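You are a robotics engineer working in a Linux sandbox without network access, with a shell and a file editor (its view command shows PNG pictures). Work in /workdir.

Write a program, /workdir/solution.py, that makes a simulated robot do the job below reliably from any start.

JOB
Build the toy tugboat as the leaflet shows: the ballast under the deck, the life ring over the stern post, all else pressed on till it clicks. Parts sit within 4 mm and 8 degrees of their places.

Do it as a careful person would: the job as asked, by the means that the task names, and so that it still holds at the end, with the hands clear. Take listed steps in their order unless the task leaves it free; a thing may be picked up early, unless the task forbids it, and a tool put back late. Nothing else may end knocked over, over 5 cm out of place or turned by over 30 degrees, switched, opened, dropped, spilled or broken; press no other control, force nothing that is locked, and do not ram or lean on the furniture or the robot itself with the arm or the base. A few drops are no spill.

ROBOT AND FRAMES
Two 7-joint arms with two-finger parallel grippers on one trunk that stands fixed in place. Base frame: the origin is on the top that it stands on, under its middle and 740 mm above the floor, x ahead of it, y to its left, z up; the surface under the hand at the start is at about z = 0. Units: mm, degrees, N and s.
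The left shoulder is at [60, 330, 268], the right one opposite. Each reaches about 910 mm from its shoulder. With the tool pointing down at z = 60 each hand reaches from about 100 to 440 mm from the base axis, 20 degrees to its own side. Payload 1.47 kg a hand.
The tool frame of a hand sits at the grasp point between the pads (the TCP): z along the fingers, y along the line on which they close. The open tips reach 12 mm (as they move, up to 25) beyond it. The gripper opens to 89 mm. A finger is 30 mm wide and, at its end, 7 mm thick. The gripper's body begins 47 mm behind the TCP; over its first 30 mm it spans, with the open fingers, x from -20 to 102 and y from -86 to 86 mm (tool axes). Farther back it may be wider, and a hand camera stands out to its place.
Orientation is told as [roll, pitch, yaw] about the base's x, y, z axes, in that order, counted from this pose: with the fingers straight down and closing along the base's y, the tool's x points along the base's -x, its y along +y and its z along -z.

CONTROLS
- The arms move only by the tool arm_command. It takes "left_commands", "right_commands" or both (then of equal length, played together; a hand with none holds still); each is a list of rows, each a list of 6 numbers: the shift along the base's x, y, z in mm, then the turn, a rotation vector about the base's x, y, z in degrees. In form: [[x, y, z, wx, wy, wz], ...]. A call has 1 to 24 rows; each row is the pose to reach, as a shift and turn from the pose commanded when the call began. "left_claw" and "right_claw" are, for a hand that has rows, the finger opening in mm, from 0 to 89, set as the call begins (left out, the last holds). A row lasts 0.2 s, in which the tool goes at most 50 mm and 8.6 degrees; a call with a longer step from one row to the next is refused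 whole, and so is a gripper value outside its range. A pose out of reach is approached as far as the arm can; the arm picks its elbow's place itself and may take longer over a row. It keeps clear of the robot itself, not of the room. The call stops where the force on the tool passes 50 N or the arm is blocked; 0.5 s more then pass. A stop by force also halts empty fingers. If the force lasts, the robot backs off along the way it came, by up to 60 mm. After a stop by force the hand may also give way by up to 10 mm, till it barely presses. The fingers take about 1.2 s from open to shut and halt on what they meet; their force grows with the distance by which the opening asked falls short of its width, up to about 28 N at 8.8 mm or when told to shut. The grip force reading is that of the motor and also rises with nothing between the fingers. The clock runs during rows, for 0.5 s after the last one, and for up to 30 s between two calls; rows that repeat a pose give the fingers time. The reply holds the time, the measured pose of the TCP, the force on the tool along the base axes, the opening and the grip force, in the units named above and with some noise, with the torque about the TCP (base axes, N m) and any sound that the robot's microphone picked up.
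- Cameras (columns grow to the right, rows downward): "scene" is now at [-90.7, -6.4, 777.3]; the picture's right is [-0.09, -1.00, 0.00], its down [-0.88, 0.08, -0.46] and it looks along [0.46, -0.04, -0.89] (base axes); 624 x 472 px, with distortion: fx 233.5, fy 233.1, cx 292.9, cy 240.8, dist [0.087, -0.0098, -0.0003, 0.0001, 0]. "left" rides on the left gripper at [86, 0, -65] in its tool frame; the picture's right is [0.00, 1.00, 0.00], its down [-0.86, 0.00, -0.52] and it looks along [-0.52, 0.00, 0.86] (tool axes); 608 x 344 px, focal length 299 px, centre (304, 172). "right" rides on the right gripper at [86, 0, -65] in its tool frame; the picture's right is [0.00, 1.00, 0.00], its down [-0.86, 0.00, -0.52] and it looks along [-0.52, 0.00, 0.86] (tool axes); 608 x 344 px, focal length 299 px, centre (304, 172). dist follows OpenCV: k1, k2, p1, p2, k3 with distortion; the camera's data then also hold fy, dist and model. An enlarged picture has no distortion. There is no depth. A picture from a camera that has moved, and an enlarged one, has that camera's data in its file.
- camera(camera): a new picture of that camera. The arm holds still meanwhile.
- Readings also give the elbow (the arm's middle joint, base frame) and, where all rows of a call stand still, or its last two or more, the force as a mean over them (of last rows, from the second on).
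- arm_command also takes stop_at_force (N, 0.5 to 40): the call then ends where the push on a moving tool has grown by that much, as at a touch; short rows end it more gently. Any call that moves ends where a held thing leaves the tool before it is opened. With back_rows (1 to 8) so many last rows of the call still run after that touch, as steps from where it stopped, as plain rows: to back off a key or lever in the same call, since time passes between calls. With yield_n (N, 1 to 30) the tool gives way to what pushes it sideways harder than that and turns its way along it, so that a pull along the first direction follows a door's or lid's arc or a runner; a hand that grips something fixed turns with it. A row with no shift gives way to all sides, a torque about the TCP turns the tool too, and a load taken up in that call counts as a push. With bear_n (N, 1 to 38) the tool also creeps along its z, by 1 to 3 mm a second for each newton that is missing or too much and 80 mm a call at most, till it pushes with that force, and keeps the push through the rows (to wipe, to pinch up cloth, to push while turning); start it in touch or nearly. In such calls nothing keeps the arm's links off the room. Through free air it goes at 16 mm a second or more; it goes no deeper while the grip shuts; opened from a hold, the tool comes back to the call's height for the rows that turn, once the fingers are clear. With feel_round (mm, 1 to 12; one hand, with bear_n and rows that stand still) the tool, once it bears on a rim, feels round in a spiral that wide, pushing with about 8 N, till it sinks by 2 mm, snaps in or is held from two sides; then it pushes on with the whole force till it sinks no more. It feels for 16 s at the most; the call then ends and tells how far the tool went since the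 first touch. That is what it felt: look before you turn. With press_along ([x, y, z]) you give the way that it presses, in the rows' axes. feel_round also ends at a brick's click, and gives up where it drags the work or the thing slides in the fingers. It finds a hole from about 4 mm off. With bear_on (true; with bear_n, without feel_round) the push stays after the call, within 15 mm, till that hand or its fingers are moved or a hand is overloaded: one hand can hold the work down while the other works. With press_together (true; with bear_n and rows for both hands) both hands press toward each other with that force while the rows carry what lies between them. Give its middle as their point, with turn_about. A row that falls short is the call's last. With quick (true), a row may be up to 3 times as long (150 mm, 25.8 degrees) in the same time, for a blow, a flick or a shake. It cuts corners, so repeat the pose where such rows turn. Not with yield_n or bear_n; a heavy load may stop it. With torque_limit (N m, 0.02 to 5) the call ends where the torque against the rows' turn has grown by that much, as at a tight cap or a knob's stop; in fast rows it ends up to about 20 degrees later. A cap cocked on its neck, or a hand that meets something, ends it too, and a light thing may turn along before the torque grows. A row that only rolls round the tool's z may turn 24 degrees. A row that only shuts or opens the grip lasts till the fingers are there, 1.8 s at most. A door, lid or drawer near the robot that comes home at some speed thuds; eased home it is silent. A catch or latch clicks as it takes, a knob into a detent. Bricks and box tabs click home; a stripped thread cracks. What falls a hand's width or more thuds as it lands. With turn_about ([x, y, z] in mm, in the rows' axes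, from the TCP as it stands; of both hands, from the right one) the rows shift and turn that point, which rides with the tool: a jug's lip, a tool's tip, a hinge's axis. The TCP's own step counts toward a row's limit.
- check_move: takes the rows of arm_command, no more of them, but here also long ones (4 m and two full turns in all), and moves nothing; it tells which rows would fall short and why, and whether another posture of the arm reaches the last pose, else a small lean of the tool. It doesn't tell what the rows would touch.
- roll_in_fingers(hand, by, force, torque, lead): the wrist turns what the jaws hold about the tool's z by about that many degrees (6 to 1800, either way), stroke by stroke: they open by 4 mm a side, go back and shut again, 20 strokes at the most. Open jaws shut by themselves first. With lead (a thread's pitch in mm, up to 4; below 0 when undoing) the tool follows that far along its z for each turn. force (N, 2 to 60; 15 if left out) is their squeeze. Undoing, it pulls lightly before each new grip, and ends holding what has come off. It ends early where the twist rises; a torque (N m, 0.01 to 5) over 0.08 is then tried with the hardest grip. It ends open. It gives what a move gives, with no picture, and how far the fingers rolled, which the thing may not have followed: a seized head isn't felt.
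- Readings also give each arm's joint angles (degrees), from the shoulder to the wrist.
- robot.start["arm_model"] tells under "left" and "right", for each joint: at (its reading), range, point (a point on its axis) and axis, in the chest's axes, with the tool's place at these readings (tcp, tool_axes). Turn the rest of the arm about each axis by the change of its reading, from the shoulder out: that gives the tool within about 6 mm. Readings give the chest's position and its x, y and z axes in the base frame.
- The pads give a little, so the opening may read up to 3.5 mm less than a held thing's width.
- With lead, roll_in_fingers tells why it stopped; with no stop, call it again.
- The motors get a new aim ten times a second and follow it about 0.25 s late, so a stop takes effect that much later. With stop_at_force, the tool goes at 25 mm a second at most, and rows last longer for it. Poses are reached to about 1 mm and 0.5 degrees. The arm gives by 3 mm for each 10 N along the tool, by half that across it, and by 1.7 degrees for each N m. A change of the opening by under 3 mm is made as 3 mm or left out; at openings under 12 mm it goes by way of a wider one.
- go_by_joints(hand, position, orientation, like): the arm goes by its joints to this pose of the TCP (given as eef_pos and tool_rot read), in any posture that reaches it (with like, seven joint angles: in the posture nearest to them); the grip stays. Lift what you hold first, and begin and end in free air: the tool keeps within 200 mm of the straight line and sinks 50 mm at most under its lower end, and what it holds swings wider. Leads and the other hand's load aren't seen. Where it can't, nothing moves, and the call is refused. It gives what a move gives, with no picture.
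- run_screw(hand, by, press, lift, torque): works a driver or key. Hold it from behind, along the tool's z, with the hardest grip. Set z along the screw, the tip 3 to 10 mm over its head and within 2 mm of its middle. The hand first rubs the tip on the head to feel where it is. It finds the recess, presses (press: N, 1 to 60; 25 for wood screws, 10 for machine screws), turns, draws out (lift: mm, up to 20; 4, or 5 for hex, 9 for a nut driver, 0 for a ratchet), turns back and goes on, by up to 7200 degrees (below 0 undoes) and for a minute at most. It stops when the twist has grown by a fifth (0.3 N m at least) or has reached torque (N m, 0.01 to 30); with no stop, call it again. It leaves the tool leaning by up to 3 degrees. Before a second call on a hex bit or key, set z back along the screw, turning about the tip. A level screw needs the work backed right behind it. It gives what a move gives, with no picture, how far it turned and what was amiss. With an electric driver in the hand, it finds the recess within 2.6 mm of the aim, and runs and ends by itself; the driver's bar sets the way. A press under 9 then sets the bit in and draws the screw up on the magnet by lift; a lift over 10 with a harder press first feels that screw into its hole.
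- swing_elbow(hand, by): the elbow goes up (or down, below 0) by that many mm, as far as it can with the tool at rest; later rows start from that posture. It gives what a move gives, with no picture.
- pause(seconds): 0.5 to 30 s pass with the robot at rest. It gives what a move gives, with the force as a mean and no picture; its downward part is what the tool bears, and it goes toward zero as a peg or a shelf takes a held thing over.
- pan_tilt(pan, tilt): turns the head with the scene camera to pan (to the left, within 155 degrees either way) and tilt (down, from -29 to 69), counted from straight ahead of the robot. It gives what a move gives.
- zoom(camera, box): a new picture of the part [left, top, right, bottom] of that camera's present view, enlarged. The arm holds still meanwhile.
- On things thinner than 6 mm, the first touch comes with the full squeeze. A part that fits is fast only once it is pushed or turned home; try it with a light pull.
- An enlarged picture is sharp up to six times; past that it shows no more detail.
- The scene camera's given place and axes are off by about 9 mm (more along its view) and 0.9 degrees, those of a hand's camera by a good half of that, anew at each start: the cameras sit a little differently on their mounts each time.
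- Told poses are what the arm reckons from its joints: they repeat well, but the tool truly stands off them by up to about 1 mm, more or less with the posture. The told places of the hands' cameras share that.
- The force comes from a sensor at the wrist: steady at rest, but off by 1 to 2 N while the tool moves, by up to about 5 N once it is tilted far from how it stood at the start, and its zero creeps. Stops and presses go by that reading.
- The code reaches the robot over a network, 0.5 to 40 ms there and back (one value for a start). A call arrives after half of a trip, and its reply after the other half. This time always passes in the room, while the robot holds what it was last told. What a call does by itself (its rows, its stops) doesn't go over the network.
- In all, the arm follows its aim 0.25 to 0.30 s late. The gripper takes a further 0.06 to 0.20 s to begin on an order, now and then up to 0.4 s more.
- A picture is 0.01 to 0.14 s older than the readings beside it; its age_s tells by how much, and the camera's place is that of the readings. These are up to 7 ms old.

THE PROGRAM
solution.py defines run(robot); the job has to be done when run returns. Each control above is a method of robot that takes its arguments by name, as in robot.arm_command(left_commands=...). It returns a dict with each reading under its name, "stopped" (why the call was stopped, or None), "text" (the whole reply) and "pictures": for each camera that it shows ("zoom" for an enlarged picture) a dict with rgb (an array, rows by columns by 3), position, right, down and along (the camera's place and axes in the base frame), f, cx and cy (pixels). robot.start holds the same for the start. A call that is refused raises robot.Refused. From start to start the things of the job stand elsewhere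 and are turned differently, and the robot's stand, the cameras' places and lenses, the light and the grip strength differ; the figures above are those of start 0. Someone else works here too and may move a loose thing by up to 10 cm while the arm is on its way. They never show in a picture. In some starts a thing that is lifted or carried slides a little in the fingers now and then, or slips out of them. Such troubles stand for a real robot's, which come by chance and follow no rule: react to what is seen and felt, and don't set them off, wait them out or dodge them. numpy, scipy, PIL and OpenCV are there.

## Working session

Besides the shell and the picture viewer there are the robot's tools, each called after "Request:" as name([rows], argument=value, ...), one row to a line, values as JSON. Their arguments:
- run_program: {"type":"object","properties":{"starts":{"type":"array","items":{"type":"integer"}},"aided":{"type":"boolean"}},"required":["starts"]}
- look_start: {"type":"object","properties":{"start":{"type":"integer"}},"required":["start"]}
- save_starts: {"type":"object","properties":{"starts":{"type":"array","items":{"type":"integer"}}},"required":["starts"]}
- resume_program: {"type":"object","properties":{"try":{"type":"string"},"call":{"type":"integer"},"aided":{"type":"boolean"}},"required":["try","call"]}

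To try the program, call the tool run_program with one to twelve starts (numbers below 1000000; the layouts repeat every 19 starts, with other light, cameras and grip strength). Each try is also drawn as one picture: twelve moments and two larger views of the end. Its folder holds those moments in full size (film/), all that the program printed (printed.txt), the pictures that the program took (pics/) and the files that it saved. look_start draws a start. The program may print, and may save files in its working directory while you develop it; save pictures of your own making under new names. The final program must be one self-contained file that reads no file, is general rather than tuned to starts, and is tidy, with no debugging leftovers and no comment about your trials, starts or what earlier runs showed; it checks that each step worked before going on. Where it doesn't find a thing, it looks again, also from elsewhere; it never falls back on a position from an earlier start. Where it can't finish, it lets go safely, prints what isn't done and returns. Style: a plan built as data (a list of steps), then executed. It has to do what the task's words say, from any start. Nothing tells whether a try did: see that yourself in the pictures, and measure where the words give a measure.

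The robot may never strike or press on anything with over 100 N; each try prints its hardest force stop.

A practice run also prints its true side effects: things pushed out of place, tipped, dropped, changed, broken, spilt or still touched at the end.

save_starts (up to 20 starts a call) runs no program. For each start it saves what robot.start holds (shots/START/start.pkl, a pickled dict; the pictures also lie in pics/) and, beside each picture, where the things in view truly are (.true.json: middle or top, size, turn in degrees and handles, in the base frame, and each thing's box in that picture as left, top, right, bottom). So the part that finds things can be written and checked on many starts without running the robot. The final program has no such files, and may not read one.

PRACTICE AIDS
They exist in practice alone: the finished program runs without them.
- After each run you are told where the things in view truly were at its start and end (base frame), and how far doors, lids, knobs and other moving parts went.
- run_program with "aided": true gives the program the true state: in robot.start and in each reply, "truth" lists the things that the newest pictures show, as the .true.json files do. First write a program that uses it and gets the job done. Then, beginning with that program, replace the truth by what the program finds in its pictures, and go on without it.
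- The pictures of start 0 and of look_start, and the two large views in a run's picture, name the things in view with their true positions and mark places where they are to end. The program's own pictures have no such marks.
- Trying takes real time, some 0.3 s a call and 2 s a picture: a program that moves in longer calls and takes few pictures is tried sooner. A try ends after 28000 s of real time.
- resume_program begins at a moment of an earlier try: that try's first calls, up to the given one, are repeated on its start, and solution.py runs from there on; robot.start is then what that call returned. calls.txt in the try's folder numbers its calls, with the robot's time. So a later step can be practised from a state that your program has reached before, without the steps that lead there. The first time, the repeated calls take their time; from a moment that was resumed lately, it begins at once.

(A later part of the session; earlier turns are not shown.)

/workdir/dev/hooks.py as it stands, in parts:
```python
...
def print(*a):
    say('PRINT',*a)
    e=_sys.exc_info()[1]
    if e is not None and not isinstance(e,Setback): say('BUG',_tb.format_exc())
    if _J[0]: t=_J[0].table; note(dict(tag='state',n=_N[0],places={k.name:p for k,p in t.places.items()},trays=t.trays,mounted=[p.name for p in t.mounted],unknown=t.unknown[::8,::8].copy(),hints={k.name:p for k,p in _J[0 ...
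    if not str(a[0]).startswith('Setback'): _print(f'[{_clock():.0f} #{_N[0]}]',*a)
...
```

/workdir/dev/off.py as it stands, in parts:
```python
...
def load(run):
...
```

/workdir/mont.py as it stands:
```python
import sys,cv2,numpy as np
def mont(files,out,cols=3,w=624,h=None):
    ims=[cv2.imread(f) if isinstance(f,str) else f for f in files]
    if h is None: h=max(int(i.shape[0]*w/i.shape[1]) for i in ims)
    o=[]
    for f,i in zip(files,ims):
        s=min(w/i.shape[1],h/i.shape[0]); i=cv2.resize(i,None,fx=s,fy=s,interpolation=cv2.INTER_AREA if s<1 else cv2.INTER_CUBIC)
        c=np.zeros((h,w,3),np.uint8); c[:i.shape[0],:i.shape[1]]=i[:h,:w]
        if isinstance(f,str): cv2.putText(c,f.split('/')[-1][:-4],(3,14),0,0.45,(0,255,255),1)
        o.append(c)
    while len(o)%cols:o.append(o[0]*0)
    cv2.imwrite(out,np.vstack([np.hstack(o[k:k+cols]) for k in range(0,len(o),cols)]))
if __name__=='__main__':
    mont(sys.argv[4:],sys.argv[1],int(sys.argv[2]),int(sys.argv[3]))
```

```bash
cd /workdir; cat src/42_planning.py; sed -n 340,402p src/60_job.py
```

```text
# ---------------------------------------------------------------- choosing grasps and ways

OPEN_BY = 8.0    # how much wider than a part the fingers stand on their way to it
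FOREARM_ROOM = 55.0    # how far the middle of the forearm stays above things
SIDELONG = (15, 22, 30, 45, 60, 68, 75, 82, 90, 105, 112, 120, 135, 150, 158, 165)
PAD_SETTINGS = [(0, 0, False), (180, 0, False), *product((-14, -7, 7, 14), (3,), (False,)),
                *product((-28, -21, -14, 14, 21, 28), (11,), (False,)),
                *product((*SIDELONG, *np.negative(SIDELONG)), (12,), (True,))]


@lru_cache(None)
def finger_points(gap, margin):
    """Points on both fingers, from closed on `gap` to opened a little, in the tool's frame."""
    back, x, out, side = grid((0, 4, 9, 15, 22, 30, 40), np.linspace(-1, 1, 9), (0, 0.5, 1), (-1, 1)).T
    y = gap / 2 + out * (OPEN_BY / 2 + 7 + 0.4 * back + margin)
    return np.c_[x * (FINGER_WIDTH / 2 + margin), side * y, finger_reach(gap) - back]


@lru_cache(None)
def body_points(gap):
    """Points on the gripper's links, body and camera and on the wrist, in the tool's frame."""
    half = max(58.0, (gap + OPEN_BY) / 2 + 42)
    return np.vstack([grid((-15, 15), (-half + 14, -gap / 2 - 12, gap / 2 + 12, half - 14), (-28,)),
                      grid((-20, 0, 20), np.linspace(-half, half, 11), (-47, -77)),
                      grid((40, 56, 72, 88, 104), (-30, -10, 10, 30), (-45, -72, -100)),
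                      *(np.c_[circle(45, corners=14), np.full(14, z)] for z in (-100, -135, -170, -210, -250))])


def strain(arm, poses, gap, relief):
    """How ill poses suit an arm with its fingers `gap` apart: without end where it falls short or hits a thing."""
    fingers, body = carry(poses, finger_points(gap, -0.5)), carry(poses, body_points(gap))
    free = (relief.headroom(relief.exact, fingers) > 0.4) & (relief.headroom(relief.spread, body) > 5)
    costs = np.full(len(poses), np.inf)
    if not free.any():
        return costs
    poses, body = poses[free], body[free]
    joints, shortfall = arm.solve(poses)
    radius = arm.stances(poses)[:, 0]
    slack = np.minimum(joints - arm.limits[:, 0], arm.limits[:, 1] - joints)
    other_foot = np.linalg.norm(poses[:, :2, 3] - arm.foot[:2] * [1, -1], axis=1)
    cost = (0.08 * np.degrees(np.arccos(np.clip(-poses[:, 2, 2], -1, 1))) + 0.5 * (joints[:, 6] / 90) ** 2
            + (np.maximum(radius - 570, 0) / 60) ** 2 + np.maximum(240 - other_foot, 0) ** 2 / 600
            + np.maximum(8 - slack[:, :6].min(1), 0) / 3
            + sum(price * (relief.headroom(relief.exact, carry(poses, finger_points(gap, margin))) < 0.4)
                  for margin, price in ((1.0, 4.0), (4.0, 1.5)))
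            + 1.5 * (relief.headroom(relief.wide, body) < 15))
    clear = relief.headroom(relief.wide, arm.forearm(joints)) > FOREARM_ROOM
    costs[free] = np.where((shortfall < 1) & (slack[:, 6] > 12) & clear, cost, np.inf)
    return costs


def pad_place(part, grip, tilt, play, on_side):
    """Where the finger tips go on a grip's strip for a tilted tool, as (sideways, height), and how long a stretch
    of it lies within `play` of the pads' middle. Their corners stay off whatever the part could rest on."""
    sine, cosine = np.sin(np.radians(tilt)), np.cos(np.radians(tilt))
    ahead, across = np.array([sine, -cosine]), np.array([cosine, sine])
    rise = FINGER_WIDTH / 2 * abs(sine)
    tips = grid(np.arange(-16, 17), grip.low + rise + np.arange(-24, grip.high - grip.low + 12))
    corners = tips[:, None] + np.outer((-0.5, 0.5), FINGER_WIDTH * across)
    allowed = np.ones(len(tips), bool)
    if abs(tilt) <= 90:
        allowed &= corners[..., 1].min(1) >= grip.low - 0.01
    if abs(tilt) > 90:
        allowed &= corners[..., 1].max(1) <= part.height - 1
    if on_side:
        allowed &= (np.sign(tilt) * corners[..., 0]).max(1) <= np.abs(part.points[:, :2]).max(0).min() - 1
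    strip = grid((0,), np.arange(grip.low + 0.25, grip.high, 0.5)) - tips[:, None]
    depth, side = -strip @ ahead, strip @ across
    covered = (depth >= 2.5 * sine ** 2) & (depth <= 30) & (np.abs(side) <= play + 0.1)
    stretch = np.minimum(0.5 * covered.sum(1), 16) * allowed
    best = np.argmax(stretch - 0.04 * (np.abs(side) * covered).max(1) - 0.03 * (depth * covered).max(1))
    return tips[best], stretch[best]


@dataclass(frozen=True, eq=False)
class Grasp:
    tool: np.ndarray    # the tool's pose in the part's frame
    width: float
    cost: float

    @property
    def lean(self):
        return 180 - lean_of(self.tool)


@lru_cache(None)
def grasps_of(part):
    grasps = []
    for grip, (tilt, play, on_side) in product(part.grips, PAD_SETTINGS):
        (sideways, height), stretch = pad_place(part, grip, tilt, play, on_side)
        tool = frame((sideways, 0, height), (0, -tilt, 0)) @ DOWN @ frame((0, 0, -finger_reach(grip.width)))
        if stretch >= 3.5:
            cost = 0.1 * (16 - stretch) + 0.9 * max(7.5 - stretch, 0) ** 2 + 0.04 * play + 1.5 * on_side
            shallow = [(0, 0, -5)] if 60 <= abs(tilt) <= 120 and grip.yaws is not ANY_WAY else []
            dodges = [(-9, 0, 0), (9, 0, 0)] if tilt == 0 else shallow
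            grasps += [Grasp(level(grip.x, 0, 0, yaw) @ tool @ frame(dodge), grip.width, cost + abs(sum(dodge)) / 3)
                       for yaw in grip.yaws for dodge in ((0, 0, 0), *dodges)]
    if part.same_at is ANY_WAY and ON_END in part.rests:
        endwise = frame(part.middle, ON_SIDE) @ frame((0, 0, 1 - finger_reach(part.height)))
        grasps += [Grasp(level(0, 0, 0, yaw) @ endwise, part.height, 3.0) for yaw in ANY_WAY]
    return grasps


def barred(grasps, steepest):
    return np.array([0 if grasp.lean < steepest else np.inf for grasp in grasps])


def grasp_strains(arm, grasps, poses, relief):
    """The strain of each grasp on a part in the pose that goes with it."""
    tools = poses @ np.array([grasp.tool for grasp in grasps])
    widths, costs = np.array([grasp.width for grasp in grasps]), np.full(len(grasps), np.inf)
    sensible = (tools[:, 2, 2] < -0.05) & (np.abs(tools[:, 2, 1]) < 0.4)
    for width in set(widths[sensible]):
        chosen = sensible & (widths == width)
        distinct, index = np.unique(tools[chosen].round(4), axis=0, return_inverse=True)
        strains = [strain(arm, batch, width, relief) for batch in np.array_split(distinct, 1 + len(distinct) // 500)]
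        costs[chosen] = np.concatenate(strains)[index.ravel()] + 10 * np.abs(tools[chosen, 2, 1])
    return costs


def strain_table(arm, grasps, poses, relief):
    """The strain of every grasp (columns) on a part in every pose (rows)."""
    strains = grasp_strains(arm, grasps * len(poses), np.repeat(poses, len(grasps), axis=0), relief)
    return strains.reshape(len(poses), len(grasps))


def transfers(arm, grasps, costs, goals, prospects, relief):
    """The ways for grasps to take a part to one of the goals, as (cost, grasp, goal)."""
    able, open_goals = np.flatnonzero(np.isfinite(costs)), np.flatnonzero(np.isfinite(prospects))
    if not len(able) or not len(open_goals):
        return []
    totals = strain_table(arm, [grasps[k] for k in able], np.array(goals)[open_goals], relief)
    totals += costs[able] + prospects[open_goals, None]
    return [(totals[j, k], grasps[able[k]], goals[open_goals[j]]) for j, k in np.argwhere(np.isfinite(totals))]


def routes(arm, start, end, points, relief, floor):
    """Ways from pose to pose on which the tool's points pass over everything and over `floor`; the best first."""
    first, last = arm.stances(np.array([start, end]))
    t = np.linspace(0, 1, 41)
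    line = start[:2, 3] + np.outer(t, end[:2, 3] - start[:2, 3]) - arm.foot[:2]
    straight, found = np.linspace(first, last, len(t)), []
    straight[:, 0], straight[:, 1] = np.hypot(*line.T), np.degrees(np.arctan2(line[:, 1], line[:, 0]))
    for middle_radius in (None, 240, 320, 420, 520):
        stances = straight.copy() if middle_radius is None else np.linspace(first, last, len(t))
        if middle_radius is not None:
            stances[:, 0] += (middle_radius - stances[:, 0]) * np.minimum(1, 1.3 * np.sin(np.pi * t))
        along = np.r_[0, np.cumsum(np.linalg.norm(np.diff(arm.poses(stances)[:, :2, 3], axis=0), axis=1))]
        swept = carry(arm.poses(stances), points)
        needed = stances[:, 2] + (np.maximum(relief.under(relief.spread, swept) + 15, floor) - swept[..., 2]).max(1)
        needed = np.maximum(needed, np.maximum(np.r_[needed[1:], 0], np.r_[0, needed[:-1]]))
        apart = np.abs(along - along[:, None]) + 100 * np.abs(t - t[:, None])
        stances[:, 2] = np.maximum(stances[:, 2], (needed - apart + np.minimum(apart, 30)).max(1))
        joints, shortfall = arm.solve(arm.poses(stances[::2]))
        room = relief.headroom(relief.wide, arm.forearm(joints))
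        if shortfall.max() < shortfall[0] + 1 and room.min() > min(FOREARM_ROOM, room[0]) - 3:
            fine = np.transpose([np.interp(np.linspace(0, 1, 201), t, column) for column in stances.T])
            found.append((along[-1] + 3 * stances[:, 2].max(), arm.poses(fine)))
    return [way for _, way in sorted(found, key=lambda route: route[0])]


def vantages(arm, point, reach, tilts, aside):
    """Poses of the tool from which its camera has a point before it, `reach` away and clear of the fingers."""
    poses = arm.poses_at(point, tilts)
    poses[:, :3, 3] -= poses[:, :3, :3] @ carry(CAMERA_MOUNT, (aside, -0.1 * reach, reach))
    return poses

        def rated(poses, onward):
            goals = [shifted(pose, (*spot, 0)) for spot in spots for pose in poses]
            strains = strains_at(goals)
            prospects = (strains + onward + [grasp.cost for grasp in grasps]).min((0, 2))
            return goals, prospects - min(prospects.min(), 30), strains

        if mount:
            yield seats, np.zeros(len(seats)), part.steepest
        seating = strains_at(seats).min(1, keepdims=True)
        goals, prospects, strains = rated([level(0, 0, 0, yaw) for yaw in range(0, 360, 30)],
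                                          np.minimum(seating, 10) + barred(grasps, part.steepest))
        yield goals, prospects, np.inf
        onward = (strains + prospects[:, None]).min(1, keepdims=True)
        if mount:
            yield seats, np.zeros(len(seats)), np.inf
            onward = np.minimum(onward, seating + 4)
        lying = [max((pose @ level(0, 0, 0, yaw) for yaw in part.same_at), key=lambda p: p[2, :3] @ place[2, :3])
                 for pose in part.lyings[::2] if 45 < lean_of(pose) < 135]
        if lying:
            yield *rated(lying, onward)[:2], np.inf

    def above(self, part, goal):
        """A part's pose over a goal, clear of the boat."""
        lowest = carry(goal, part.points)[:, 2].min()
        return raised(goal, max(self.table.top() + 6 - lowest, part.entry + 22))

    def choose_grasp(self, part, mount):
        """The hand and grasp that suit a part's place and its goal best, with the way there."""
        place, grasps, relief = self.table.places[part], grasps_of(part), self.table.relief(part)
        takes = place @ np.array([grasp.tool for grasp in grasps])
        costs = {hand: grasp_strains(hand.arm, grasps, place, relief) + [grasp.cost for grasp in grasps]
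                 + 0.7 * self.is_parked(hand) for hand in self.hands}
        for hand, tried in self.tried[part]:
            costs[hand] += [(distance(take, tried) < 25) * (1.5 + 3 * (angle_between(take, tried) < 20))
                            for take in takes]
        for goals, prospects, steepest in self.goal_sets(part, place, mount, relief):
            options = [(*option, hand) for hand in self.hands for option in transfers(
                hand.arm, grasps, costs[hand] + barred(grasps, steepest), goals, prospects, relief)]
            refused = []
            for cost, grasp, goal, hand in sorted(options, key=lambda option: option[0]):
                take, put = place @ grasp.tool, goal @ grasp.tool
                if cost > 27 or len(refused) > 15:
                    break
                if any(hand is other and angle_between(take, a) < 16 and distance(put, b) < 50
                       and angle_between(put, b) < 31 for other, a, b in refused):
                    continue
                self.make_way(hand)
                carried = self.outline(hand, grasp.width, carry(inverse(grasp.tool), part.points))
                way = self.find_way(hand, [(raised(take, 60), take, self.outline(hand, grasp.width)),
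                                           (self.above(part, goal) @ grasp.tool, put, carried)], relief)
                if way is not None:
                    return hand, grasp, way
                refused.append((hand, take, put))
        if part in self.hints:
            with suppress(Setback):
                self.drag(part)
        self.lose(part, f"no hand can take the {part.name} where it lies")

    def point_at(self, hand, crown, relief):
        """Brings the tips of the shut fingers 45 mm over a point. Gives the pose in which they touch it."""
        poses = hand.arm.poses_at(crown, (-14, -7, 0, 7, 14, 21, 28))
        twist, tilt = hand.arm.stances(poses)[:, 3:5].round().T
```

```bash
cd /workdir; cat dev/faults_round.py; ls runs | tail -20; grep -n -i "lamp" runs/038_start1922/trace.txt | tail -50
```

```text
# ---- early drops (development only)
_FT={}
def _seed(r,s,robot):
    rng=np.random.default_rng(int(robot.start['pictures']['scene']['rgb'].sum()))
    _FT.update(rng=rng,drops={LAMP,(FUNNEL,SAILOR,FUNNEL_TOP)[rng.integers(3)]},now=None)
    say('FAULTS drop',[p.name for p in _FT['drops']])
_wrap(Builder,'__init__',_seed)
def _deliver(j,mount):
    part,rng=j.load.part,_FT['rng']
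    if part in _FT['drops']: _FT['drops'].discard(part); _FT['now']=rng.uniform(0.0,0.08)
_wrap(Builder,'deliver',before=_deliver)
_follow=Hand.follow
def _f(h,path,claw=None):
    if _FT.get('now') is None: return _follow(h,path,claw)
    k=max(2,int(_FT['now']*len(path))); _FT['now']=None
    _follow(h,path[:k],claw); say('INJECT drop',_J[0].load.part.name,show(_J[0].load.pose).round())
    h.grip(h.gap+12); h.call('pause',seconds=0.6); h.grip(0); return False
Hand.follow=_f
034_start255
035_start1906
035_start1919
035_start1920
035_start1921
035_start233
035_start269
036_start1906
036_start1919
036_start1921
036_start1922
036_start1923
036_start269
037_start1922
038_start1906
038_start1922
038_start1923
038_start1924
038_start1926
038_start1927
238:[ 574.6 #408]   held lamp [ 201.77 -446.2     0.  ] [0.95, 0.92] gap 16.0
239:[ 576.8 #411] INJECT drop lamp [ 203. -420.  130.    7.    0.]
241:[ 582.9 #415] PRINT Setback: the lamp slipped out of the fingers.
246:[ 597.2 #431]   examine lamp lead [ 249. -387.   12.] -> [ 249.1 -387.1   12.2] [33.1 90. ] 0.95 3 ([250.0, -387.0, 12.0], -54.0, 90)
247:[ 597.2 #433] == lamp right [203. -18.  35. -35.  15.   0.] w 20.0 top 153.0
249:[ 615.1 #438]   locate lamp [ 257.38 -381.4    12.2    27.76   90.  ] 0.93 ([250.0, -387.0, 12.0], -54.0, 90)
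250:[ 626.4 #445]   not held lamp [ 258.23 -381.53   27.68] [1.0, 1.0] gap 21.6
251:[ 626.4 #445] PRINT Setback: the fingers didn't close on the lamp as they should.
259:[ 647.6 #466]   examine lamp lead [ 249. -385.   12.] -> [ 249.5 -386.5   12.2] [-52.8  90. ] 0.94 3 ([250.0, -386.0, 12.0], -54.0, 90)
260:[ 647.6 #468] == lamp right [203. -18.  35. -35.  15.   0.] w 20.0 top 153.0
262:[ 665.5 #473]   locate lamp [ 257.83 -380.77   12.2   -53.43   90.  ] 0.91 ([250.0, -386.0, 12.0], -54.0, 90)
263:[ 677.0 #480]   not held lamp [ 259.24 -380.56  -55.06] [1.0, 1.0] gap 22.0
264:[ 677.0 #480] PRINT Setback: the fingers didn't close on the lamp as they should.
269:[ 692.1 #497]   examine lamp lead [ 250. -385.   12.] -> [ 250.2 -385.9   12.2] [-152.9   90. ] 0.95 3 ([251.0, -386.0, 12.0], -53.0, 90)
270:[ 692.1 #499] == lamp right [203. -17.  35. -36.  15.  -0.] w 20.0 top 153.0
272:[ 709.4 #504]   locate lamp [ 258.39 -380.26   12.2  -141.61   90.  ] 0.89 ([251.0, -386.0, 12.0], -53.0, 90)
273:[ 720.9 #511]   not held lamp [ 259.3  -380.25 -140.24] [1.0, 1.0] gap 22.0
274:[ 720.9 #511] PRINT Setback: the fingers didn't close on the lamp as they should.
279:[ 735.0 #527]   examine lamp lead [ 250. -385.   12.] -> [ 250.6 -385.7   12.2] [27.6 90. ] 0.93 3 ([251.0, -386.0, 12.0], -54.0, 90)
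306:[ 753.7 #556] == lamp right [204. -17.  35. -36.  15.   0.] w 20.0 top 350.0
308:[ 759.2 #560]   locate lamp [ 258.79 -379.92   12.2     2.23   90.  ] 0.95 ([251.0, -386.0, 12.0], -54.0, 90)
309:[ 770.4 #567]   not held lamp [ 259.42 -380.18    3.16] [1.0, 1.0] gap 22.0
310:[ 770.4 #567] PRINT Setback: the fingers didn't close on the lamp as they should.
317:[ 790.7 #586]   examine lamp lead [ 250. -385.   12.] -> [ 250.8 -385.5   12.2] [-121.8   90. ] 0.96 3 ([252.0, -385.0, 12.0], -54.0, 90)
361:[ 806.8 #632] == lamp right [204. -17.  35. -36.  15.  -0.] w 20.0 top 351.0
363:[ 814.0 #636]   locate lamp [ 259.08 -379.75   12.2  -118.52   90.  ] 1.0 ([252.0, -385.0, 12.0], -54.0, 90)
364:[ 826.6 #643]   not held lamp [ 259.95 -379.26  -98.  ] [1.0, 1.0] gap 22.0
365:[ 826.6 #643] PRINT Setback: the fingers didn't close on the lamp as they should.
371:[ 843.7 #662]   examine lamp lead [ 251. -384.   12.] -> [ 251.6 -384.5   12.2] [21.9 90. ] 0.95 3 ([252.0, -384.0, 12.0], -54.0, 90)
420:[ 879.9 #714] PRINT Setback: no hand can take the lamp where it lies.
426:[ 895.1 #731]   examine lamp lead [ 256. -388.   12.] -> [ 257.2 -388.3   12.2] [-48.  90.] 0.94 3 ([258.0, -388.0, 12.0], -49.0, 90)
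475:[ 930.9 #783] PRINT Setback: no hand can take the lamp where it lies.
482:[ 951.0 #803]   examine lamp lead [ 266. -392.   12.] -> [ 266.4 -392.7   12.2] [89.7 90. ] 0.97 3 ([267.0, -393.0, 12.0], 136.0, 90)
483:[ 951.0 #805] == lamp right [212. -19.  34.  65.  -0.   0.] w 16 top 150.0
485:[ 965.4 #810]   locate lamp [ 273.56 -385.49   12.2    58.7    90.  ] 0.96 ([267.0, -393.0, 12.0], 136.0, 90)
486:[ 974.6 #816]   held lamp [ 273.65 -385.3    51.46] [1.0, 1.0] gap 16.0
489:[ 982.5 #820]   slip lamp [ 0.07 -0.   -0.    0.    0.    0.  ] 0.96
494:[ 993.1 #830] == lamp right [270.  31.  29. -76.  -8.   0.] w 16 top 152.0
496:[ 997.7 #834]   locate lamp [ 308.6  -206.17    8.    130.3    90.  ] 0.99 ([302.0, -197.0, 8.0], 46.0, 90)
497:[1006.9 #840]   held lamp [ 308.8  -205.95  126.85] [0.95, 0.96] gap 16.0
502:[1015.6 #847]   insert lamp [326.  57. 126.  -5.  82.  -0.] [ 34.  51.  28.  84.  -4. 131.  19.]
503:[1017.0 #850]   slip lamp [-0.    0.    0.22  0.    0.    0.  ] 0.94
505:[1019.8 #854]   slip lamp [ 0.   -0.   -0.08  0.    0.    0.  ] 0.92
506:[1019.8 #854]   offset lamp [ 0.1  0.4 17.3]
508:[1023.3 #857]   slip lamp [ 0.   -0.   -0.39 -0.    0.    0.  ] 1.0
509:[1023.3 #857]   offset lamp [-0.   0.2  6.4]
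512:[1031.1 #860]   slip lamp [ 0.   -0.   -0.01 -0.    0.    0.  ] 1.0
513:[1031.1 #860]   offset lamp [0.1 0.  1.3]
517:[1037.5 #865] MOUNTED lamp
520:[1043.1 #870] inspect [('deck', 0.98, 0.1), ('funnel', 0.82, 0.5), ('cabin', 0.96, 0.1), ('sailor', 0.83, 0.1), ('life ring', 1.0, 0.4), ('funnel top', 0.97, 0.3), ('roof', 0.99, 0.2), ('lamp', 1.0, 0.1)]
```

```bash
cd /workdir; python3 - <<'E'
import json,glob
f=sorted(glob.glob('shots/*/pics/*scene*.true.json'))[0]
print(f)
d=json.load(open(f))
for t in (d if isinstance(d,list) else d.get('things',d)):
    print(t)
E
sed -n 280,306p runs/038_start1922/trace.txt | cut -c1-200
```

```text
shots/0/pics/000_scene.true.json
{'name': 'tugboat hull', 'centre': [209.0, -58.0, 33.0], 'size': [196.0, 84.0, 66.0], 'yaw': -85.0, 'tilt': 0, 'foot_top_z': [0.0, 66.0], 'box': [272, 246, 330, 274]}
{'name': 'ballast block', 'centre': [194.0, 264.0, 13.0], 'size': [58.0, 38.0, 18.0], 'yaw': -83.0, 'tilt': 0, 'foot_top_z': [4.0, 23.0], 'box': [198, 266, 216, 281]}
{'name': 'life ring', 'centre': [203.0, 188.0, 9.0], 'size': [32.0, 30.0, 10.0], 'yaw': -83.0, 'tilt': 0, 'foot_top_z': [4.0, 14.0], 'box': [226, 264, 235, 274]}
{'name': 'tugboat deck', 'centre': [281.0, 210.0, 15.0], 'size': [162.0, 54.0, 21.0], 'yaw': -83.0, 'tilt': 0, 'foot_top_z': [4.0, 25.0], 'box': [201, 240, 247, 259]}
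{'name': 'tugboat cabin', 'centre': [281.0, -298.0, 20.0], 'size': [48.0, 42.0, 32.0], 'yaw': -92.0, 'tilt': 0, 'foot_top_z': [4.0, 36.0], 'box': [357, 229, 373, 243]}
{'name': 'wheelhouse', 'centre': [278.0, -372.0, 19.0], 'size': [36.0, 34.0, 30.0], 'yaw': -92.0, 'tilt': 0, 'foot_top_z': [4.0, 34.0], 'box': [379, 229, 393, 242]}
{'name': 'wheelhouse roof', 'centre': [275.0, -444.0, 13.0], 'size': [44.0, 40.0, 18.0], 'yaw': -92.0, 'tilt': 0, 'foot_top_z': [4.0, 22.0]}
{'name': 'roof lamp', 'centre': [194.0, -439.0, 15.0], 'size': [16.0, 16.0, 22.0], 'yaw': -92.0, 'tilt': 0, 'foot_top_z': [4.0, 26.0]}
{'name': 'tugboat funnel', 'centre': [199.0, -295.0, 29.0], 'size': [24.0, 24.0, 49.0], 'yaw': -92.0, 'tilt': 0, 'foot_top_z': [4.0, 53.0], 'box': [365, 251, 376, 261]}
{'name': 'funnel top', 'centre': [196.0, -367.0, 11.0], 'size': [26.0, 25.0, 14.0], 'yaw': -92.0, 'tilt': 0, 'foot_top_z': [4.0, 18.0], 'box': [385, 252, 395, 261]}
{'name': 'toy sailor', 'centre': [211.0, 128.0, 22.0], 'size': [18.0, 18.0, 36.0], 'yaw': -83.0, 'tilt': 0, 'foot_top_z': [4.0, 40.0], 'box': [244, 260, 250, 268]}
{'name': 'tugboat leaflet', 'centre': [482.0, -40.0, 133.0], 'size': [420.0, 193.0, 265.0], 'yaw': -98.0, 'tilt': 0, 'foot_top_z': [0.0, 265.0], 'box': [221, 130, 357, 221]}
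{'name': 'deck tray', 'centre': [244.0, 205.0, 6.0], 'size': [230.0, 170.0, 11.0], 'yaw': -83.0, 'tilt': 0, 'foot_top_z': [0.0, 11.0], 'box': [191, 232, 262, 289]}
[ 752.4 #529]       at right [380. -80. 350.   0.   0.  -0.] [-47. -22. -27. 116. -10.  84.  10.]
[ 753.7 #530]   unwound right [-47. -22. -27. 116. -10.  84.  10.] [-78. -19.  -2. 116.  -1.  83.   1.]
[ 753.7 #531]     cannot left 10 left hand would fall short: row 9, 10 (row 9: the arm would meet the other arm; short by 95.0 mm and 4.0 degrees; no clear posture reaches the last pose from here; it 
[ 753.7 #532]     cannot left 10 left hand would fall short: row 9, 10 (row 9: the arm would meet the other arm; short by 54.0 mm and 3.0 degrees; no clear posture reaches the last pose from here; it 
[ 753.7 #533]     cannot left 10 left hand would fall short: row 9, 10 (row 9: the arm would meet the other arm; short by 36.0 mm and 2.0 degrees; no clear posture reaches the last pose from here; it 
[ 753.7 #534]     cannot left 10 left hand would fall short: row 9, 10 (row 9: the arm would meet the other arm; short by 95.0 mm and 4.0 degrees; no clear posture reaches the last pose from here; it 
[ 753.7 #535]     cannot left 10 left hand would fall short: row 9, 10 (row 9: the arm would meet the other arm; short by 54.0 mm and 3.0 degrees; no clear posture reaches the last pose from here; it 
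[ 753.7 #536]     cannot left 10 left hand would fall short: row 9, 10 (row 9: the arm would meet the other arm; short by 36.0 mm and 2.0 degrees; no clear posture reaches the last pose from here; it 
[ 753.7 #537]     cannot left 10 left hand would fall short: row 9, 10 (row 9: the arm would meet the other arm; short by 95.0 mm and 4.0 degrees; no clear posture reaches the last pose from here; it 
[ 753.7 #538]     cannot left 10 left hand would fall short: row 9, 10 (row 9: the arm would meet the other arm; short by 54.0 mm and 3.0 degrees; no clear posture reaches the last pose from here; it 
[ 753.7 #539]     cannot left 10 left hand would fall short: row 9, 10 (row 9: the arm would meet the other arm; short by 36.0 mm and 2.0 degrees; no clear posture reaches the last pose from here; it 
[ 753.7 #540]     cannot left 10 left hand would fall short: row 9, 10 (row 9: the arm would meet the other arm; short by 95.0 mm and 4.0 degrees; no clear posture reaches the last pose from here; it 
[ 753.7 #541]     cannot left 10 left hand would fall short: row 9, 10 (row 9: the arm would meet the other arm; short by 54.0 mm and 3.0 degrees; no clear posture reaches the last pose from here; it 
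[ 753.7 #542]     cannot left 10 left hand would fall short: row 9, 10 (row 9: the arm would meet the other arm; short by 36.0 mm and 2.0 degrees; no clear posture reaches the last pose from here; it 
[ 753.7 #543]     cannot left 10 left hand would fall short: row 9, 10 (row 9: the arm would meet the other arm; short by 95.0 mm and 4.0 degrees; no clear posture reaches the last pose from here; it 
[ 753.7 #544]     cannot left 10 left hand would fall short: row 9, 10 (row 9: the arm would meet the other arm; short by 54.0 mm and 3.0 degrees; no clear posture reaches the last pose from here; it 
[ 753.7 #545]     cannot left 10 left hand would fall short: row 9, 10 (row 9: the arm would meet the other arm; short by 36.0 mm and 2.0 degrees; no clear posture reaches the last pose from here; it 
[ 753.7 #546]     cannot left 10 left hand would fall short: row 9, 10 (row 9: the arm would meet the other arm; short by 95.0 mm and 4.0 degrees; no clear posture reaches the last pose from here; it 
[ 753.7 #547]     cannot left 10 left hand would fall short: row 9, 10 (row 9: the arm would meet the other arm; short by 54.0 mm and 3.0 degrees; no clear posture reaches the last pose from here; it 
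[ 753.7 #548]     cannot left 10 left hand would fall short: row 9, 10 (row 9: the arm would meet the other arm; short by 36.0 mm and 2.0 degrees; no clear posture reaches the last pose from here; it 
[ 753.7 #549]     cannot left 10 left hand would fall short: row 9, 10 (row 9: the arm would meet the other arm; short by 95.0 mm and 4.0 degrees; no clear posture reaches the last pose from here; it 
[ 753.7 #550]     cannot left 10 left hand would fall short: row 9, 10 (row 9: the arm would meet the other arm; short by 54.0 mm and 3.0 degrees; no clear posture reaches the last pose from here; it 
[ 753.7 #551]     cannot left 10 left hand would fall short: row 9, 10 (row 9: the arm would meet the other arm; short by 36.0 mm and 2.0 degrees; no clear posture reaches the last pose from here; it 
[ 753.7 #552]     cannot left 10 left hand would fall short: row 9, 10 (row 9: the arm would meet the other arm; short by 95.0 mm and 4.0 degrees; no clear posture reaches the last pose from here; it 
[ 753.7 #553]     cannot left 10 left hand would fall short: row 9, 10 (row 9: the arm would meet the other arm; short by 54.0 mm and 3.0 degrees; no clear posture reaches the last pose from here; it 
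[ 753.7 #554]     cannot left 10 left hand would fall short: row 9, 10 (row 9: the arm would meet the other arm; short by 36.0 mm and 2.0 degrees; no clear posture reaches the last pose from here; it 
[ 753.7 #556] == lamp right [204. -17.  35. -36.  15.   0.] w 20.0 top 350.0
```

```bash
cd /workdir; cat src/10_geometry.py src/40_hand.py
```

```text
"""Builds the toy tugboat as the leaflet shows. Units: mm, degrees, N."""
from contextlib import suppress
from copy import copy
from dataclasses import dataclass, replace
from functools import cached_property, lru_cache, partial
from itertools import product

import cv2
import numpy as np
from scipy.ndimage import gaussian_filter1d, median_filter
from scipy.spatial import ConvexHull, KDTree
from scipy.spatial.transform import Rotation


# ---------------------------------------------------------------- geometry

def frame(position=(0, 0, 0), turn=(0, 0, 0)):
    """A 4 x 4 pose from a position and a rotation vector."""
    pose = np.eye(4)
    pose[:3, :3] = Rotation.from_rotvec(np.array(turn, float), degrees=True).as_matrix()
    pose[:3, 3] = position
    return pose


def level(x, y, z, yaw=0.0):
    return frame((x, y, z), (0, 0, yaw))


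def inverse(pose):
    return np.linalg.inv(pose)


def carry(pose, points):
    """Points moved by a pose, or by each of many."""
    points = np.asarray(points, float) @ np.swapaxes(pose[..., :3, :3], -1, -2)
    return points + (pose[:3, 3] if pose.ndim == 2 else pose[:, None, :3, 3])


def shifted(pose, shift):
    return frame(shift) @ pose


def raised(pose, height):
    """A pose, or each of many, moved straight up."""
    return shifted(pose, (0, 0, height))


def turn_of(pose):
    return Rotation.from_matrix(pose[:3, :3]).as_rotvec(degrees=True)


def yaw_of(pose):
    return np.degrees(np.arctan2(pose[1, 0], pose[0, 0]))


def lean_of(pose):
    return np.degrees(np.arccos(np.clip(pose[2, 2], -1, 1)))


def distance(a, b):
    return np.linalg.norm(a[:3, 3] - b[:3, 3])


def angle_between(a, b):
    return np.linalg.norm(turn_of(inverse(a) @ b))


def grid(*axes):
    return np.stack(np.meshgrid(*axes, indexing="ij"), -1).reshape(-1, len(axes)).astype(float)


def unit(vectors):
    return vectors / np.maximum(np.linalg.norm(vectors, axis=-1, keepdims=True), 1e-9)


def circle(radius, x=0.0, corners=24):
    angles = np.arange(corners) * 2 * np.pi / corners
    return np.c_[x + radius * np.cos(angles), radius * np.sin(angles)]


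def oblong(length, width, radius, x=0.0, y=0.0):
    arcs = []
    for k, (sx, sy) in enumerate([(1, 1), (-1, 1), (-1, -1), (1, -1)]):
        angles = np.radians(90 * k + np.linspace(0, 90, 4))
        arcs.append(np.c_[x + sx * (length / 2 - radius) + radius * np.cos(angles),
                          y + sy * (width / 2 - radius) + radius * np.sin(angles)])
    return np.vstack(arcs)


def boat_line(stern, bow, width, shoulder):
    """The plan of hull and deck: a round stern and an elliptic bow."""
    fore, aft = np.radians(np.linspace(-90, 90, 15)), np.radians(np.linspace(90, 270, 11))
    half = width / 2
    return np.vstack([np.c_[shoulder + (bow - shoulder) * np.cos(fore), half * np.sin(fore)],
                      np.c_[stern + half + half * np.cos(aft), half * np.sin(aft)]])


class Solid:
    """A convex body through rings at rising heights. Its outline and its creases show in pictures."""

    def __init__(self, rings, creases=(), outlined=True):
        count, n = len(rings), len(rings[0][0])
        self.points = np.vstack([np.c_[ring, np.full(n, z)] for ring, z in rings])
        mesh = self.points.reshape(count, n, 3)
        ahead = np.roll(mesh, -1, 1)
        sides = unit(np.cross(ahead[:-1] - mesh[1:], ahead[1:] - mesh[:-1]).reshape(-1, 3))
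        self.normals = np.vstack([sides, [[0, 0, -1], [0, 0, 1]]])
        self.offsets = np.r_[(sides * mesh[:-1].reshape(-1, 3)).sum(1), -rings[0][1], rings[-1][1]]
        edges, foot = [], (count - 1) * n
        for j in range(count):
            for i in range(n):
                k = j * n + i
                edges.append((k, j * n + (i + 1) % n, k - n if j else foot,
                              k if j < count - 1 else foot + 1, j in creases))
                if j < count - 1:
                    edges.append((k, k + n, j * n + (i - 1) % n, k, False))
        self.edges = np.array(edges, int)
        self.outlined = outlined

    def lines(self, eye):
        front = self.normals @ eye > self.offsets
        a, b = front[self.edges[:, 2]], front[self.edges[:, 3]]
        return self.points[self.edges[((a != b) & self.outlined) | ((a | b) & (self.edges[:, 4] > 0)), :2]]

    def moved(self, shift):
        body = copy(self)
        body.points, body.offsets = self.points + shift, self.offsets + self.normals @ shift
        return body

    def hides(self, eye, points, margin):
        room = self.offsets + margin - self.normals @ eye
        rate = (points - eye) @ self.normals.T
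        reach = room / np.where(np.abs(rate) < 1e-9, 1e-9, rate)
        return np.where(rate < 0, reach, 0).max(1) < np.minimum(np.where(rate >= 0, reach, 1).min(1), 1)


class Rim:
    """The edge of a hole in a thing's foot or in a face that looks up. A hollow has a floor."""

    def __init__(self, ring, z, floor=None):
        self.points, self.floor = np.c_[ring, np.full(len(ring), z)], floor

    def lines(self, eye):
        lines = np.stack([self.points, np.roll(self.points, -1, 0)], 1)
        height = self.points[0, 2]
        return lines if (eye[2] > height) == (height > 0) else lines[:0]

    def moved(self, shift):
        return Rim(self.points[:, :2] + shift[:2], self.points[0, 2] + shift[2])

    def shows(self, eye, points):
        """Which points lie in an oblong hollow and are seen through its mouth."""
        low, high = self.points.min(0), self.points.max(0)
        mouth = points + (eye - points) * ((low[2] - points[:, 2:]) / np.maximum(eye[2] - points[:, 2:], 1))
        return (points[:, 2] < low[2]) & np.all([(p[:, :2] > low[:2]) & (p[:, :2] < high[:2])
                                                 for p in (points, mouth)], (0, 2))


def solids(shape):
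    return [body for body in shape if isinstance(body, Solid)]


def prism(ring, low, high, **options):
    return Solid([(ring, low), (ring, high)], **options)


def turned(profile, x=0.0, **options):
    return Solid([(circle(radius, x), z) for radius, z in profile], **options)


def peg(radius, low, high, x=0.0):
    return turned([(radius, low), (radius, high - 1.1), (radius - 1.1, high)], x)


def stud(length, width, low, high, x=0.0):
    return prism(oblong(length, width, 1, x), low, high, creases=(1,))


# ---------------------------------------------------------------- moving a hand

class Setback(Exception):
    """Something didn't go as planned. The step is taken up anew."""


class Hand:
    """One arm with its gripper and camera."""

    def __init__(self, robot, readings, side):
        self.robot, self.readings, self.side = robot, readings, side
        self.arm, self.clicks = Arm(robot.start, side), 0
        self.mount, self.correction = CAMERA_MOUNT, np.eye(4)
        self.bias_shift, self.bias_turn = np.zeros(3), np.eye(3)
        self.wood = None    # the tint in which its camera shows the table
        self.aim = self.pose
        self.learn_mount([View(robot.start["pictures"][side], self)])

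    def reading(self, name):
        return np.array(self.readings[f"{self.side}_{name}"], float)

    @property
    def gap(self):
        return float(self.reading("finger_gap"))

    @property
    def joints(self):
        return self.reading("joint angles")

    @property
    def swivel(self):
        """How far the upper arm is rolled out of the posture with the elbow up."""
        return abs(self.joints[2])

    @property
    def force(self):
        return self.reading("force")

    @property
    def pose(self):
        """The TCP, reckoned as the camera's place is."""
        pose = np.eye(4)
        turn = Rotation.from_euler("xyz", self.reading("tool_rot"), degrees=True).as_matrix()
        pose[:3, :3] = self.bias_turn @ turn @ DOWN[:3, :3]
        pose[:3, 3] = self.reading("eef_pos") + self.bias_shift
        return pose

    def learn_mount(self, views):
        """Finds where on the tool the robot takes the camera to be. The last view is one from the present pose."""
        rows = np.vstack([0.3 * np.eye(3, 6, 3), *(np.c_[view.tool[:3, :3], np.eye(3)] for view in views)])
        offsets = np.concatenate([np.zeros(3), *(view.told[:3, 3] - view.tcp for view in views)])
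        shift = np.linalg.lstsq(rows, offsets, rcond=None)[0][:3] - CAMERA_MOUNT[:3, 3]
        self.mount = shifted(CAMERA_MOUNT, shift) if np.linalg.norm(shift) > 2 else CAMERA_MOUNT
        self.learn_bias(views[-1], 1.0)
        self.aim = self.pose

    def learn_bias(self, view, weight):
        off = view.tool @ inverse(self.pose)
        self.bias_shift = self.bias_shift + weight * (view.tool - self.pose)[:3, 3]
        self.bias_turn = frame(turn=weight * turn_of(off))[:3, :3] @ self.bias_turn

    def call(self, control, **arguments):
        try:
            reply = getattr(self.robot, control)(**arguments)
        except self.robot.Refused as refusal:
            raise Setback(f"the robot refused {control}: {refusal}") from refusal
        self.readings.update({key: value for key, value in reply.items() if key != "pictures"})
        heard = " ".join(line for line in reply["text"].splitlines() if line.startswith("heard"))
        self.clicks += heard.count("snap") - heard.count("pop")
        return reply

    def command(self, rows, claw=None, **options):
        options[f"{self.side}_commands"] = np.round(rows, 3).tolist()
        if claw is not None:
            options[f"{self.side}_claw"] = float(claw)
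        reply = self.call("arm_command", **options)
        self.aim = self.aim_after(rows[-1])
        miss = self.row_to(self.pose)
        astray = reply["stopped"] or "bear_n" in options or np.linalg.norm(miss) > 2
        self.aim = self.aim_after(miss * (1 if astray else 0.3))
        return reply

    def aim_after(self, row):
        """Rows count from the pose last commanded, which the tool misses a little, anew each time."""
        return frame(self.aim[:3, 3] + row[:3], turn_of(frame(turn=row[3:]) @ self.aim))

    def row_to(self, goal):
        return np.r_[goal[:3, 3] - self.aim[:3, 3], turn_of(goal @ inverse(self.aim))]

    def move(self, goal, pace=40.0, claw=None, **options):
        """Goes straight to a pose at `pace` mm a row. Gives the reply."""
        while True:
            row = self.row_to(goal)
            count = int(max(np.linalg.norm(row[:3]) / pace, np.linalg.norm(row[3:]) / 8.0)) + 1
            reply = self.command([row * (k + 1) / count for k in range(min(count, 24))], claw, **options)
            if count <= 24 or reply["stopped"] or np.linalg.norm(self.row_to(goal)) > np.linalg.norm(row) - 1:
                return reply

    def rows_through(self, poses):
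        """The rows of one call that lead through poses; their turn may pass half a circle."""
        rows = np.array([self.row_to(pose) for pose in poses])
        for before, row in zip(rows, rows[1:]):
            if np.linalg.norm(row[3:] - before[3:]) > 180:
                row[3:] -= 360 * unit(row[3:])
        return rows

    def follow(self, path, claw=None):
        """Goes along finely spaced poses as fast as rows allow. Gives whether it got to the end."""
        while True:
            rows, chosen, last = self.rows_through(path), [], np.zeros(6)
            for k, row in enumerate(rows):
                ahead = rows[min(k + 1, len(rows) - 1)] - last
                if k == len(rows) - 1 or np.linalg.norm(ahead[:3]) > 46 or np.linalg.norm(ahead[3:]) > 8.3:
                    chosen, last = chosen + [k], row
            chosen = chosen[:24]
            reply = self.command(rows[chosen], claw)
            if reply["stopped"] or distance(self.pose, path[chosen[-1]]) > 8:
                return False
            path = path[chosen[-1] + 1:]
            if not len(path):
                return True

    def can(self, poses):
        rows = np.round(self.rows_through(poses), 3).tolist()
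        return "every row is in reach" in self.call("check_move", **{f"{self.side}_commands": rows})["text"]

    def bear(self, force, idle):
        """Pushes down with that force over the `idle` reading. Makes up for the arm's give, which shoves sideways."""
        felt, rows = self.force - idle, np.zeros((4, 6))
        outward = unit((self.pose[:3, 3] - self.arm.foot) * [1, 1, 0])
        rows[:, :3] = np.outer((0.5, 0.8, 1, 1), 0.15 * (felt * [1, 1, 0] - (force - felt[2]) * outward))
        if idle[2] + force <= 38:
            return self.command(rows, bear_n=float(max(idle[2] + force, 1)), press_along=[0, 0, -1])
        rows[:, 2] = np.multiply((0.5, 0.8, 1, 1), -0.25 * min(force - felt[2], 8))
        return self.command(rows)

    def drag(self, shift, idle):
        """Goes sideways while pushing down lightly."""
        rows = np.outer(np.arange(1, 9) / 8, np.r_[shift, 0, 0, 0])
        self.command(rows, bear_n=float(max(idle[2] + 4, 1)), press_along=[0, 0, -1])

    def touch(self, goal, pace=0.75):
        """Creeps toward a pose. Gives whether the tool met something on the way."""
        return bool(self.move(goal, pace, stop_at_force=3)["stopped"])

    def stir(self, radius):
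        """Circles three times while pushing down lightly."""
        steps = np.arange(1, 25)
        rows = np.zeros((len(steps), 6))
        rows[:, :2] = circle(radius, corners=8)[steps % 8] * np.minimum(np.minimum(steps, 24 - steps) / 4, 1)[:, None]
        rows[:, 2] = -np.minimum(0.4 * steps, 1 + 0.04 * steps)
        self.command(rows, stop_at_force=10)

    def go_by_joints(self, goal):
        """Goes through free air to a pose, in the posture with the elbow up."""
        angles = Rotation.from_matrix((goal @ DOWN)[:3, :3]).as_euler("xyz", degrees=True)
        self.call("go_by_joints", hand=self.side, position=goal[:3, 3].tolist(), orientation=angles.tolist(),
                  like=self.arm.solve(goal[None])[0][0].tolist())
        self.aim = self.pose

    def lift_elbow(self):
        """Brings an elbow that has sagged sideways back up."""
        joints, _ = self.arm.solve(self.pose[None])
        sag = self.arm.forward(joints)[1][0, 3, 2] - self.reading("elbow")[2]
        if sag > 35 and self.swivel < 85:
            self.call("swing_elbow", hand=self.side, by=float(sag))

    def grip(self, opening):
        return self.command([np.zeros(6)], opening)

    def look(self, at=None, size=None):
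        """A picture; with points `at`, enlarged so that they and `size` mm around them fill it."""
        if at is None:
            view = View(self.call("camera", camera=self.side)["pictures"][self.side], self)
        else:
            lens = self.robot.start["pictures"][self.side]
            whole = np.array(lens["rgb"].shape[1::-1], float)
            local = carry(inverse(self.pose @ self.mount @ self.correction), np.atleast_2d(at))
            depth = np.maximum(local[:, 2:], 40.0)
            pixels, rim = local[:, :2] / depth * lens["f"] + [lens["cx"], lens["cy"]], size / depth * lens["f"]
            low, high = np.clip((pixels - rim).min(0), 0, whole), np.clip((pixels + rim).max(0), 0, whole)
            extent = whole * np.clip(((high - low) / whole).max(), 0.2, 0.98)
            corner = np.clip((low + high - extent) / 2, 0, whole - extent)
            reply = self.call("zoom", camera=self.side, box=np.r_[corner, corner + extent].round(2).tolist())
            view = View(reply["pictures"]["zoom"], self)
        self.learn_bias(view, 0.3)
        return view
```

```bash
cd /workdir; ls runs/038_start1922/pics | wc -l; ls runs/038_start1922/pics | sed -n '1,400p' | tr '\n' ' ' | cut -c1-3000; grep -n "" runs/038_start1922/calls.txt | sed -n '425,447p' | cut -c1-160
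```

```text
420
000_left.json 000_left.png 000_right.json 000_right.png 000_scene.json 000_scene.png 014_left.json 014_left.png 018_left.json 018_left.png 021_left.json 021_left.png 025_left.json 025_left.png 032_right.json 032_right.png 036_right.json 036_right.png 040_right.json 040_right.png 044_right.json 044_right.png 049_zoom.json 049_zoom.png 053_zoom.json 053_zoom.png 056_zoom.json 056_zoom.png 060_zoom.json 060_zoom.png 070_zoom.json 070_zoom.png 074_zoom.json 074_zoom.png 077_zoom.json 077_zoom.png 081_zoom.json 081_zoom.png 087_left.json 087_left.png 088_zoom.json 088_zoom.png 092_zoom.json 092_zoom.png 095_zoom.json 095_zoom.png 100_zoom.json 100_zoom.png 101_zoom.json 101_zoom.png 105_zoom.json 105_zoom.png 110_zoom.json 110_zoom.png 113_zoom.json 113_zoom.png 119_left.json 119_left.png 120_zoom.json 120_zoom.png 124_zoom.json 124_zoom.png 126_zoom.json 126_zoom.png 134_zoom.json 134_zoom.png 135_zoom.json 135_zoom.png 138_zoom.json 138_zoom.png 143_zoom.json 143_zoom.png 157_right.json 157_right.png 158_zoom.json 158_zoom.png 162_zoom.json 162_zoom.png 164_zoom.json 164_zoom.png 170_zoom.json 170_zoom.png 171_zoom.json 171_zoom.png 174_zoom.json 174_zoom.png 178_zoom.json 178_zoom.png 188_right.json 188_right.png 189_zoom.json 189_zoom.png 192_zoom.json 192_zoom.png 194_zoom.json 194_zoom.png 200_zoom.json 200_zoom.png 201_zoom.json 201_zoom.png 204_zoom.json 204_zoom.png 207_zoom.json 207_zoom.png 218_right.json 218_right.png 219_zoom.json 219_zoom.png 220_zoom.json 220_zoom.png 226_right.json 226_right.png 227_zoom.json 227_zoom.png 228_zoom.json 228_zoom.png 233_right.json 233_right.png 234_zoom.json 234_zoom.png 235_zoom.json 235_zoom.png 248_right.json 248_right.png 249_zoom.json 249_zoom.png 253_zoom.json 253_zoom.png 255_zoom.json 255_zoom.png 262_zoom.json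 262_zoom.png 263_zoom.json 263_zoom.png 266_zoom.json 266_zoom.png 269_zoom.json 269_zoom.png 273_zoom.json 273_zoom.png 282_right.json 282_right.png 283_zoom.json 283_zoom.png 287_zoom.json 287_zoom.png 289_zoom.json 289_zoom.png 294_zoom.json 294_zoom.png 295_zoom.json 295_zoom.png 298_zoom.json 298_zoom.png 302_zoom.json 302_zoom.png 306_zoom.json 306_zoom.png 311_right.json 311_right.png 312_zoom.json 312_zoom.png 315_zoom.json 315_zoom.png 317_zoom.json 317_zoom.png 330_right.json 330_right.png 334_zoom.json 334_zoom.png 335_right.json 335_right.png 338_zoom.json 338_zoom.png 339_right.json 339_right.png 345_zoom.json 345_zoom.png 346_right.json 346_right.png 352_right.json 352_right.png 353_zoom.json 353_zoom.png 357_zoom.json 357_zoom.png 359_zoom.json 359_zoom.png 364_zoom.json 364_zoom.png 365_zoom.json 365_zoom.png 368_zoom.json 368_zoom.png 371_zoom.json 371_zoom.png 381_right.json 381_right.png 382_zoom.json 382_zoom.png 385_zoom.json 385_zoom.png 387_zoom.json 387_zoom.png 393_zoom.json 393_zoom.png 394_zoom.json 394_zoom.png 397_zoom.json 397_zoom.png 401_zoom.json 401_zoom.png 404_zoom.json 404_zoom.png 414_right.json 414_right.png 415_zoom.json 415_zoom.png 419_zoom.json 4
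425:425 594.0 s arm_command
426:426 594.0 s zoom
427:427 594.0 s camera
428:428 594.7 s check_move
429:429 597.2 s arm_command
430:430 597.3 s zoom
431:431 597.3 s camera
432:432 609.4 s check_move
433:433 609.7 s check_move
434:434 610.4 s arm_command
435:435 614.0 s arm_command
436:436 615.1 s arm_command
437:437 615.1 s camera
438:438 615.6 s zoom
439:439 617.1 s arm_command
440:440 622.3 s arm_command
441:441 622.3 s zoom
442:442 623.5 s arm_command
443:443 623.5 s zoom
444:444 624.7 s arm_command
445:445 626.4 s arm_command
446:446 626.7 s check_move
447:447 627.4 s arm_command
```

```bash
cd /workdir; python3 mont.py /tmp/m.png 2 600 runs/038_start1922/pics/{426,438,441,443}_zoom.png
```

```text
[ WARN:0@0.012] global loadsave.cpp:275 findDecoder imread_('runs/038_start1922/pics/426_zoom.png'): can't open/read file: check file path/integrity
[ WARN:0@0.012] global loadsave.cpp:275 findDecoder imread_('runs/038_start1922/pics/438_zoom.png'): can't open/read file: check file path/integrity
[ WARN:0@0.012] global loadsave.cpp:275 findDecoder imread_('runs/038_start1922/pics/441_zoom.png'): can't open/read file: check file path/integrity
[ WARN:0@0.012] global loadsave.cpp:275 findDecoder imread_('runs/038_start1922/pics/443_zoom.png'): can't open/read file: check file path/integrity
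Traceback (most recent call last):
  File "/workdir/mont.py", line 14, in <module>
    mont(sys.argv[4:],sys.argv[1],int(sys.argv[2]),int(sys.argv[3]))
    ~~~~^^^^^^^^^^^^^^^^^^^^^^^^^^^^^^^^^^^^^^^^^^^^^^^^^^^^^^^^^^^^
  File "/workdir/mont.py", line 4, in mont
    if h is None: h=max(int(i.shape[0]*w/i.shape[1]) for i in ims)
                    ~~~^^^^^^^^^^^^^^^^^^^^^^^^^^^^^^^^^^^^^^^^^^^
  File "/workdir/mont.py", line 4, in <genexpr>
    if h is None: h=max(int(i.shape[0]*w/i.shape[1]) for i in ims)
                            ^^^^^^^
AttributeError: 'NoneType' object has no attribute 'shape'
```

View /tmp/m.png

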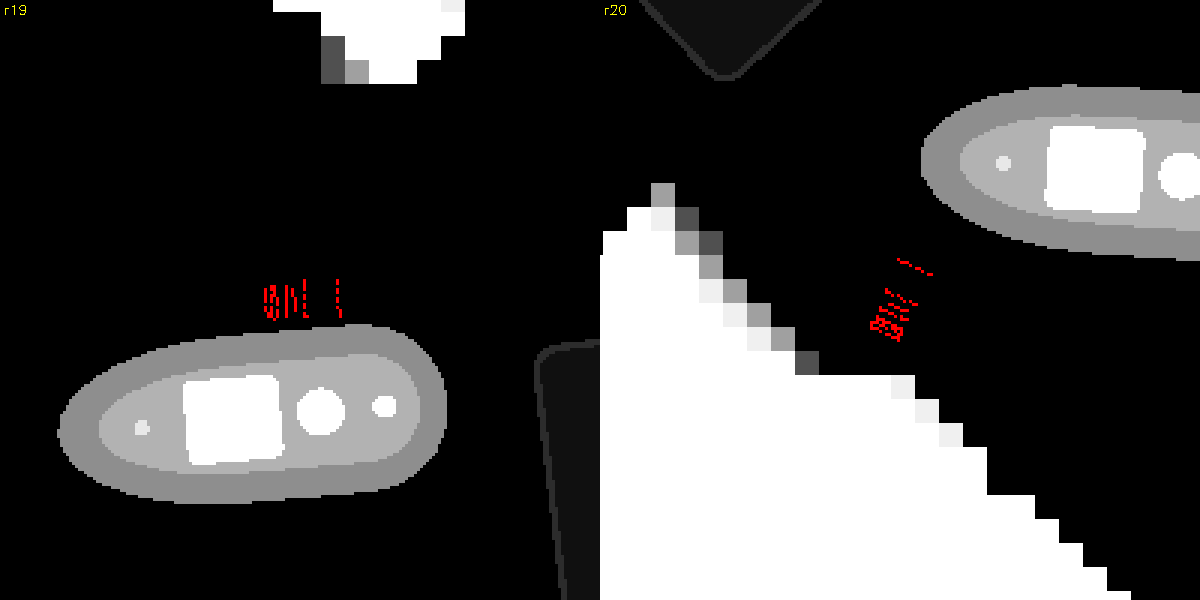

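```bash
cd /workdir; ls runs/038_start1922/pics | grep -E '^4[2-4].*png' | tr '\n' ' '; python3 mont.py /tmp/m.png 2 600 $(ls runs/038_start1922/pics/4[2-4]*_zoom.png | head -6)
```

```text
421_zoom.png 427_zoom.png 428_zoom.png 431_zoom.png 434_zoom.png 445_right.png 446_zoom.png 449_zoom.png 
```

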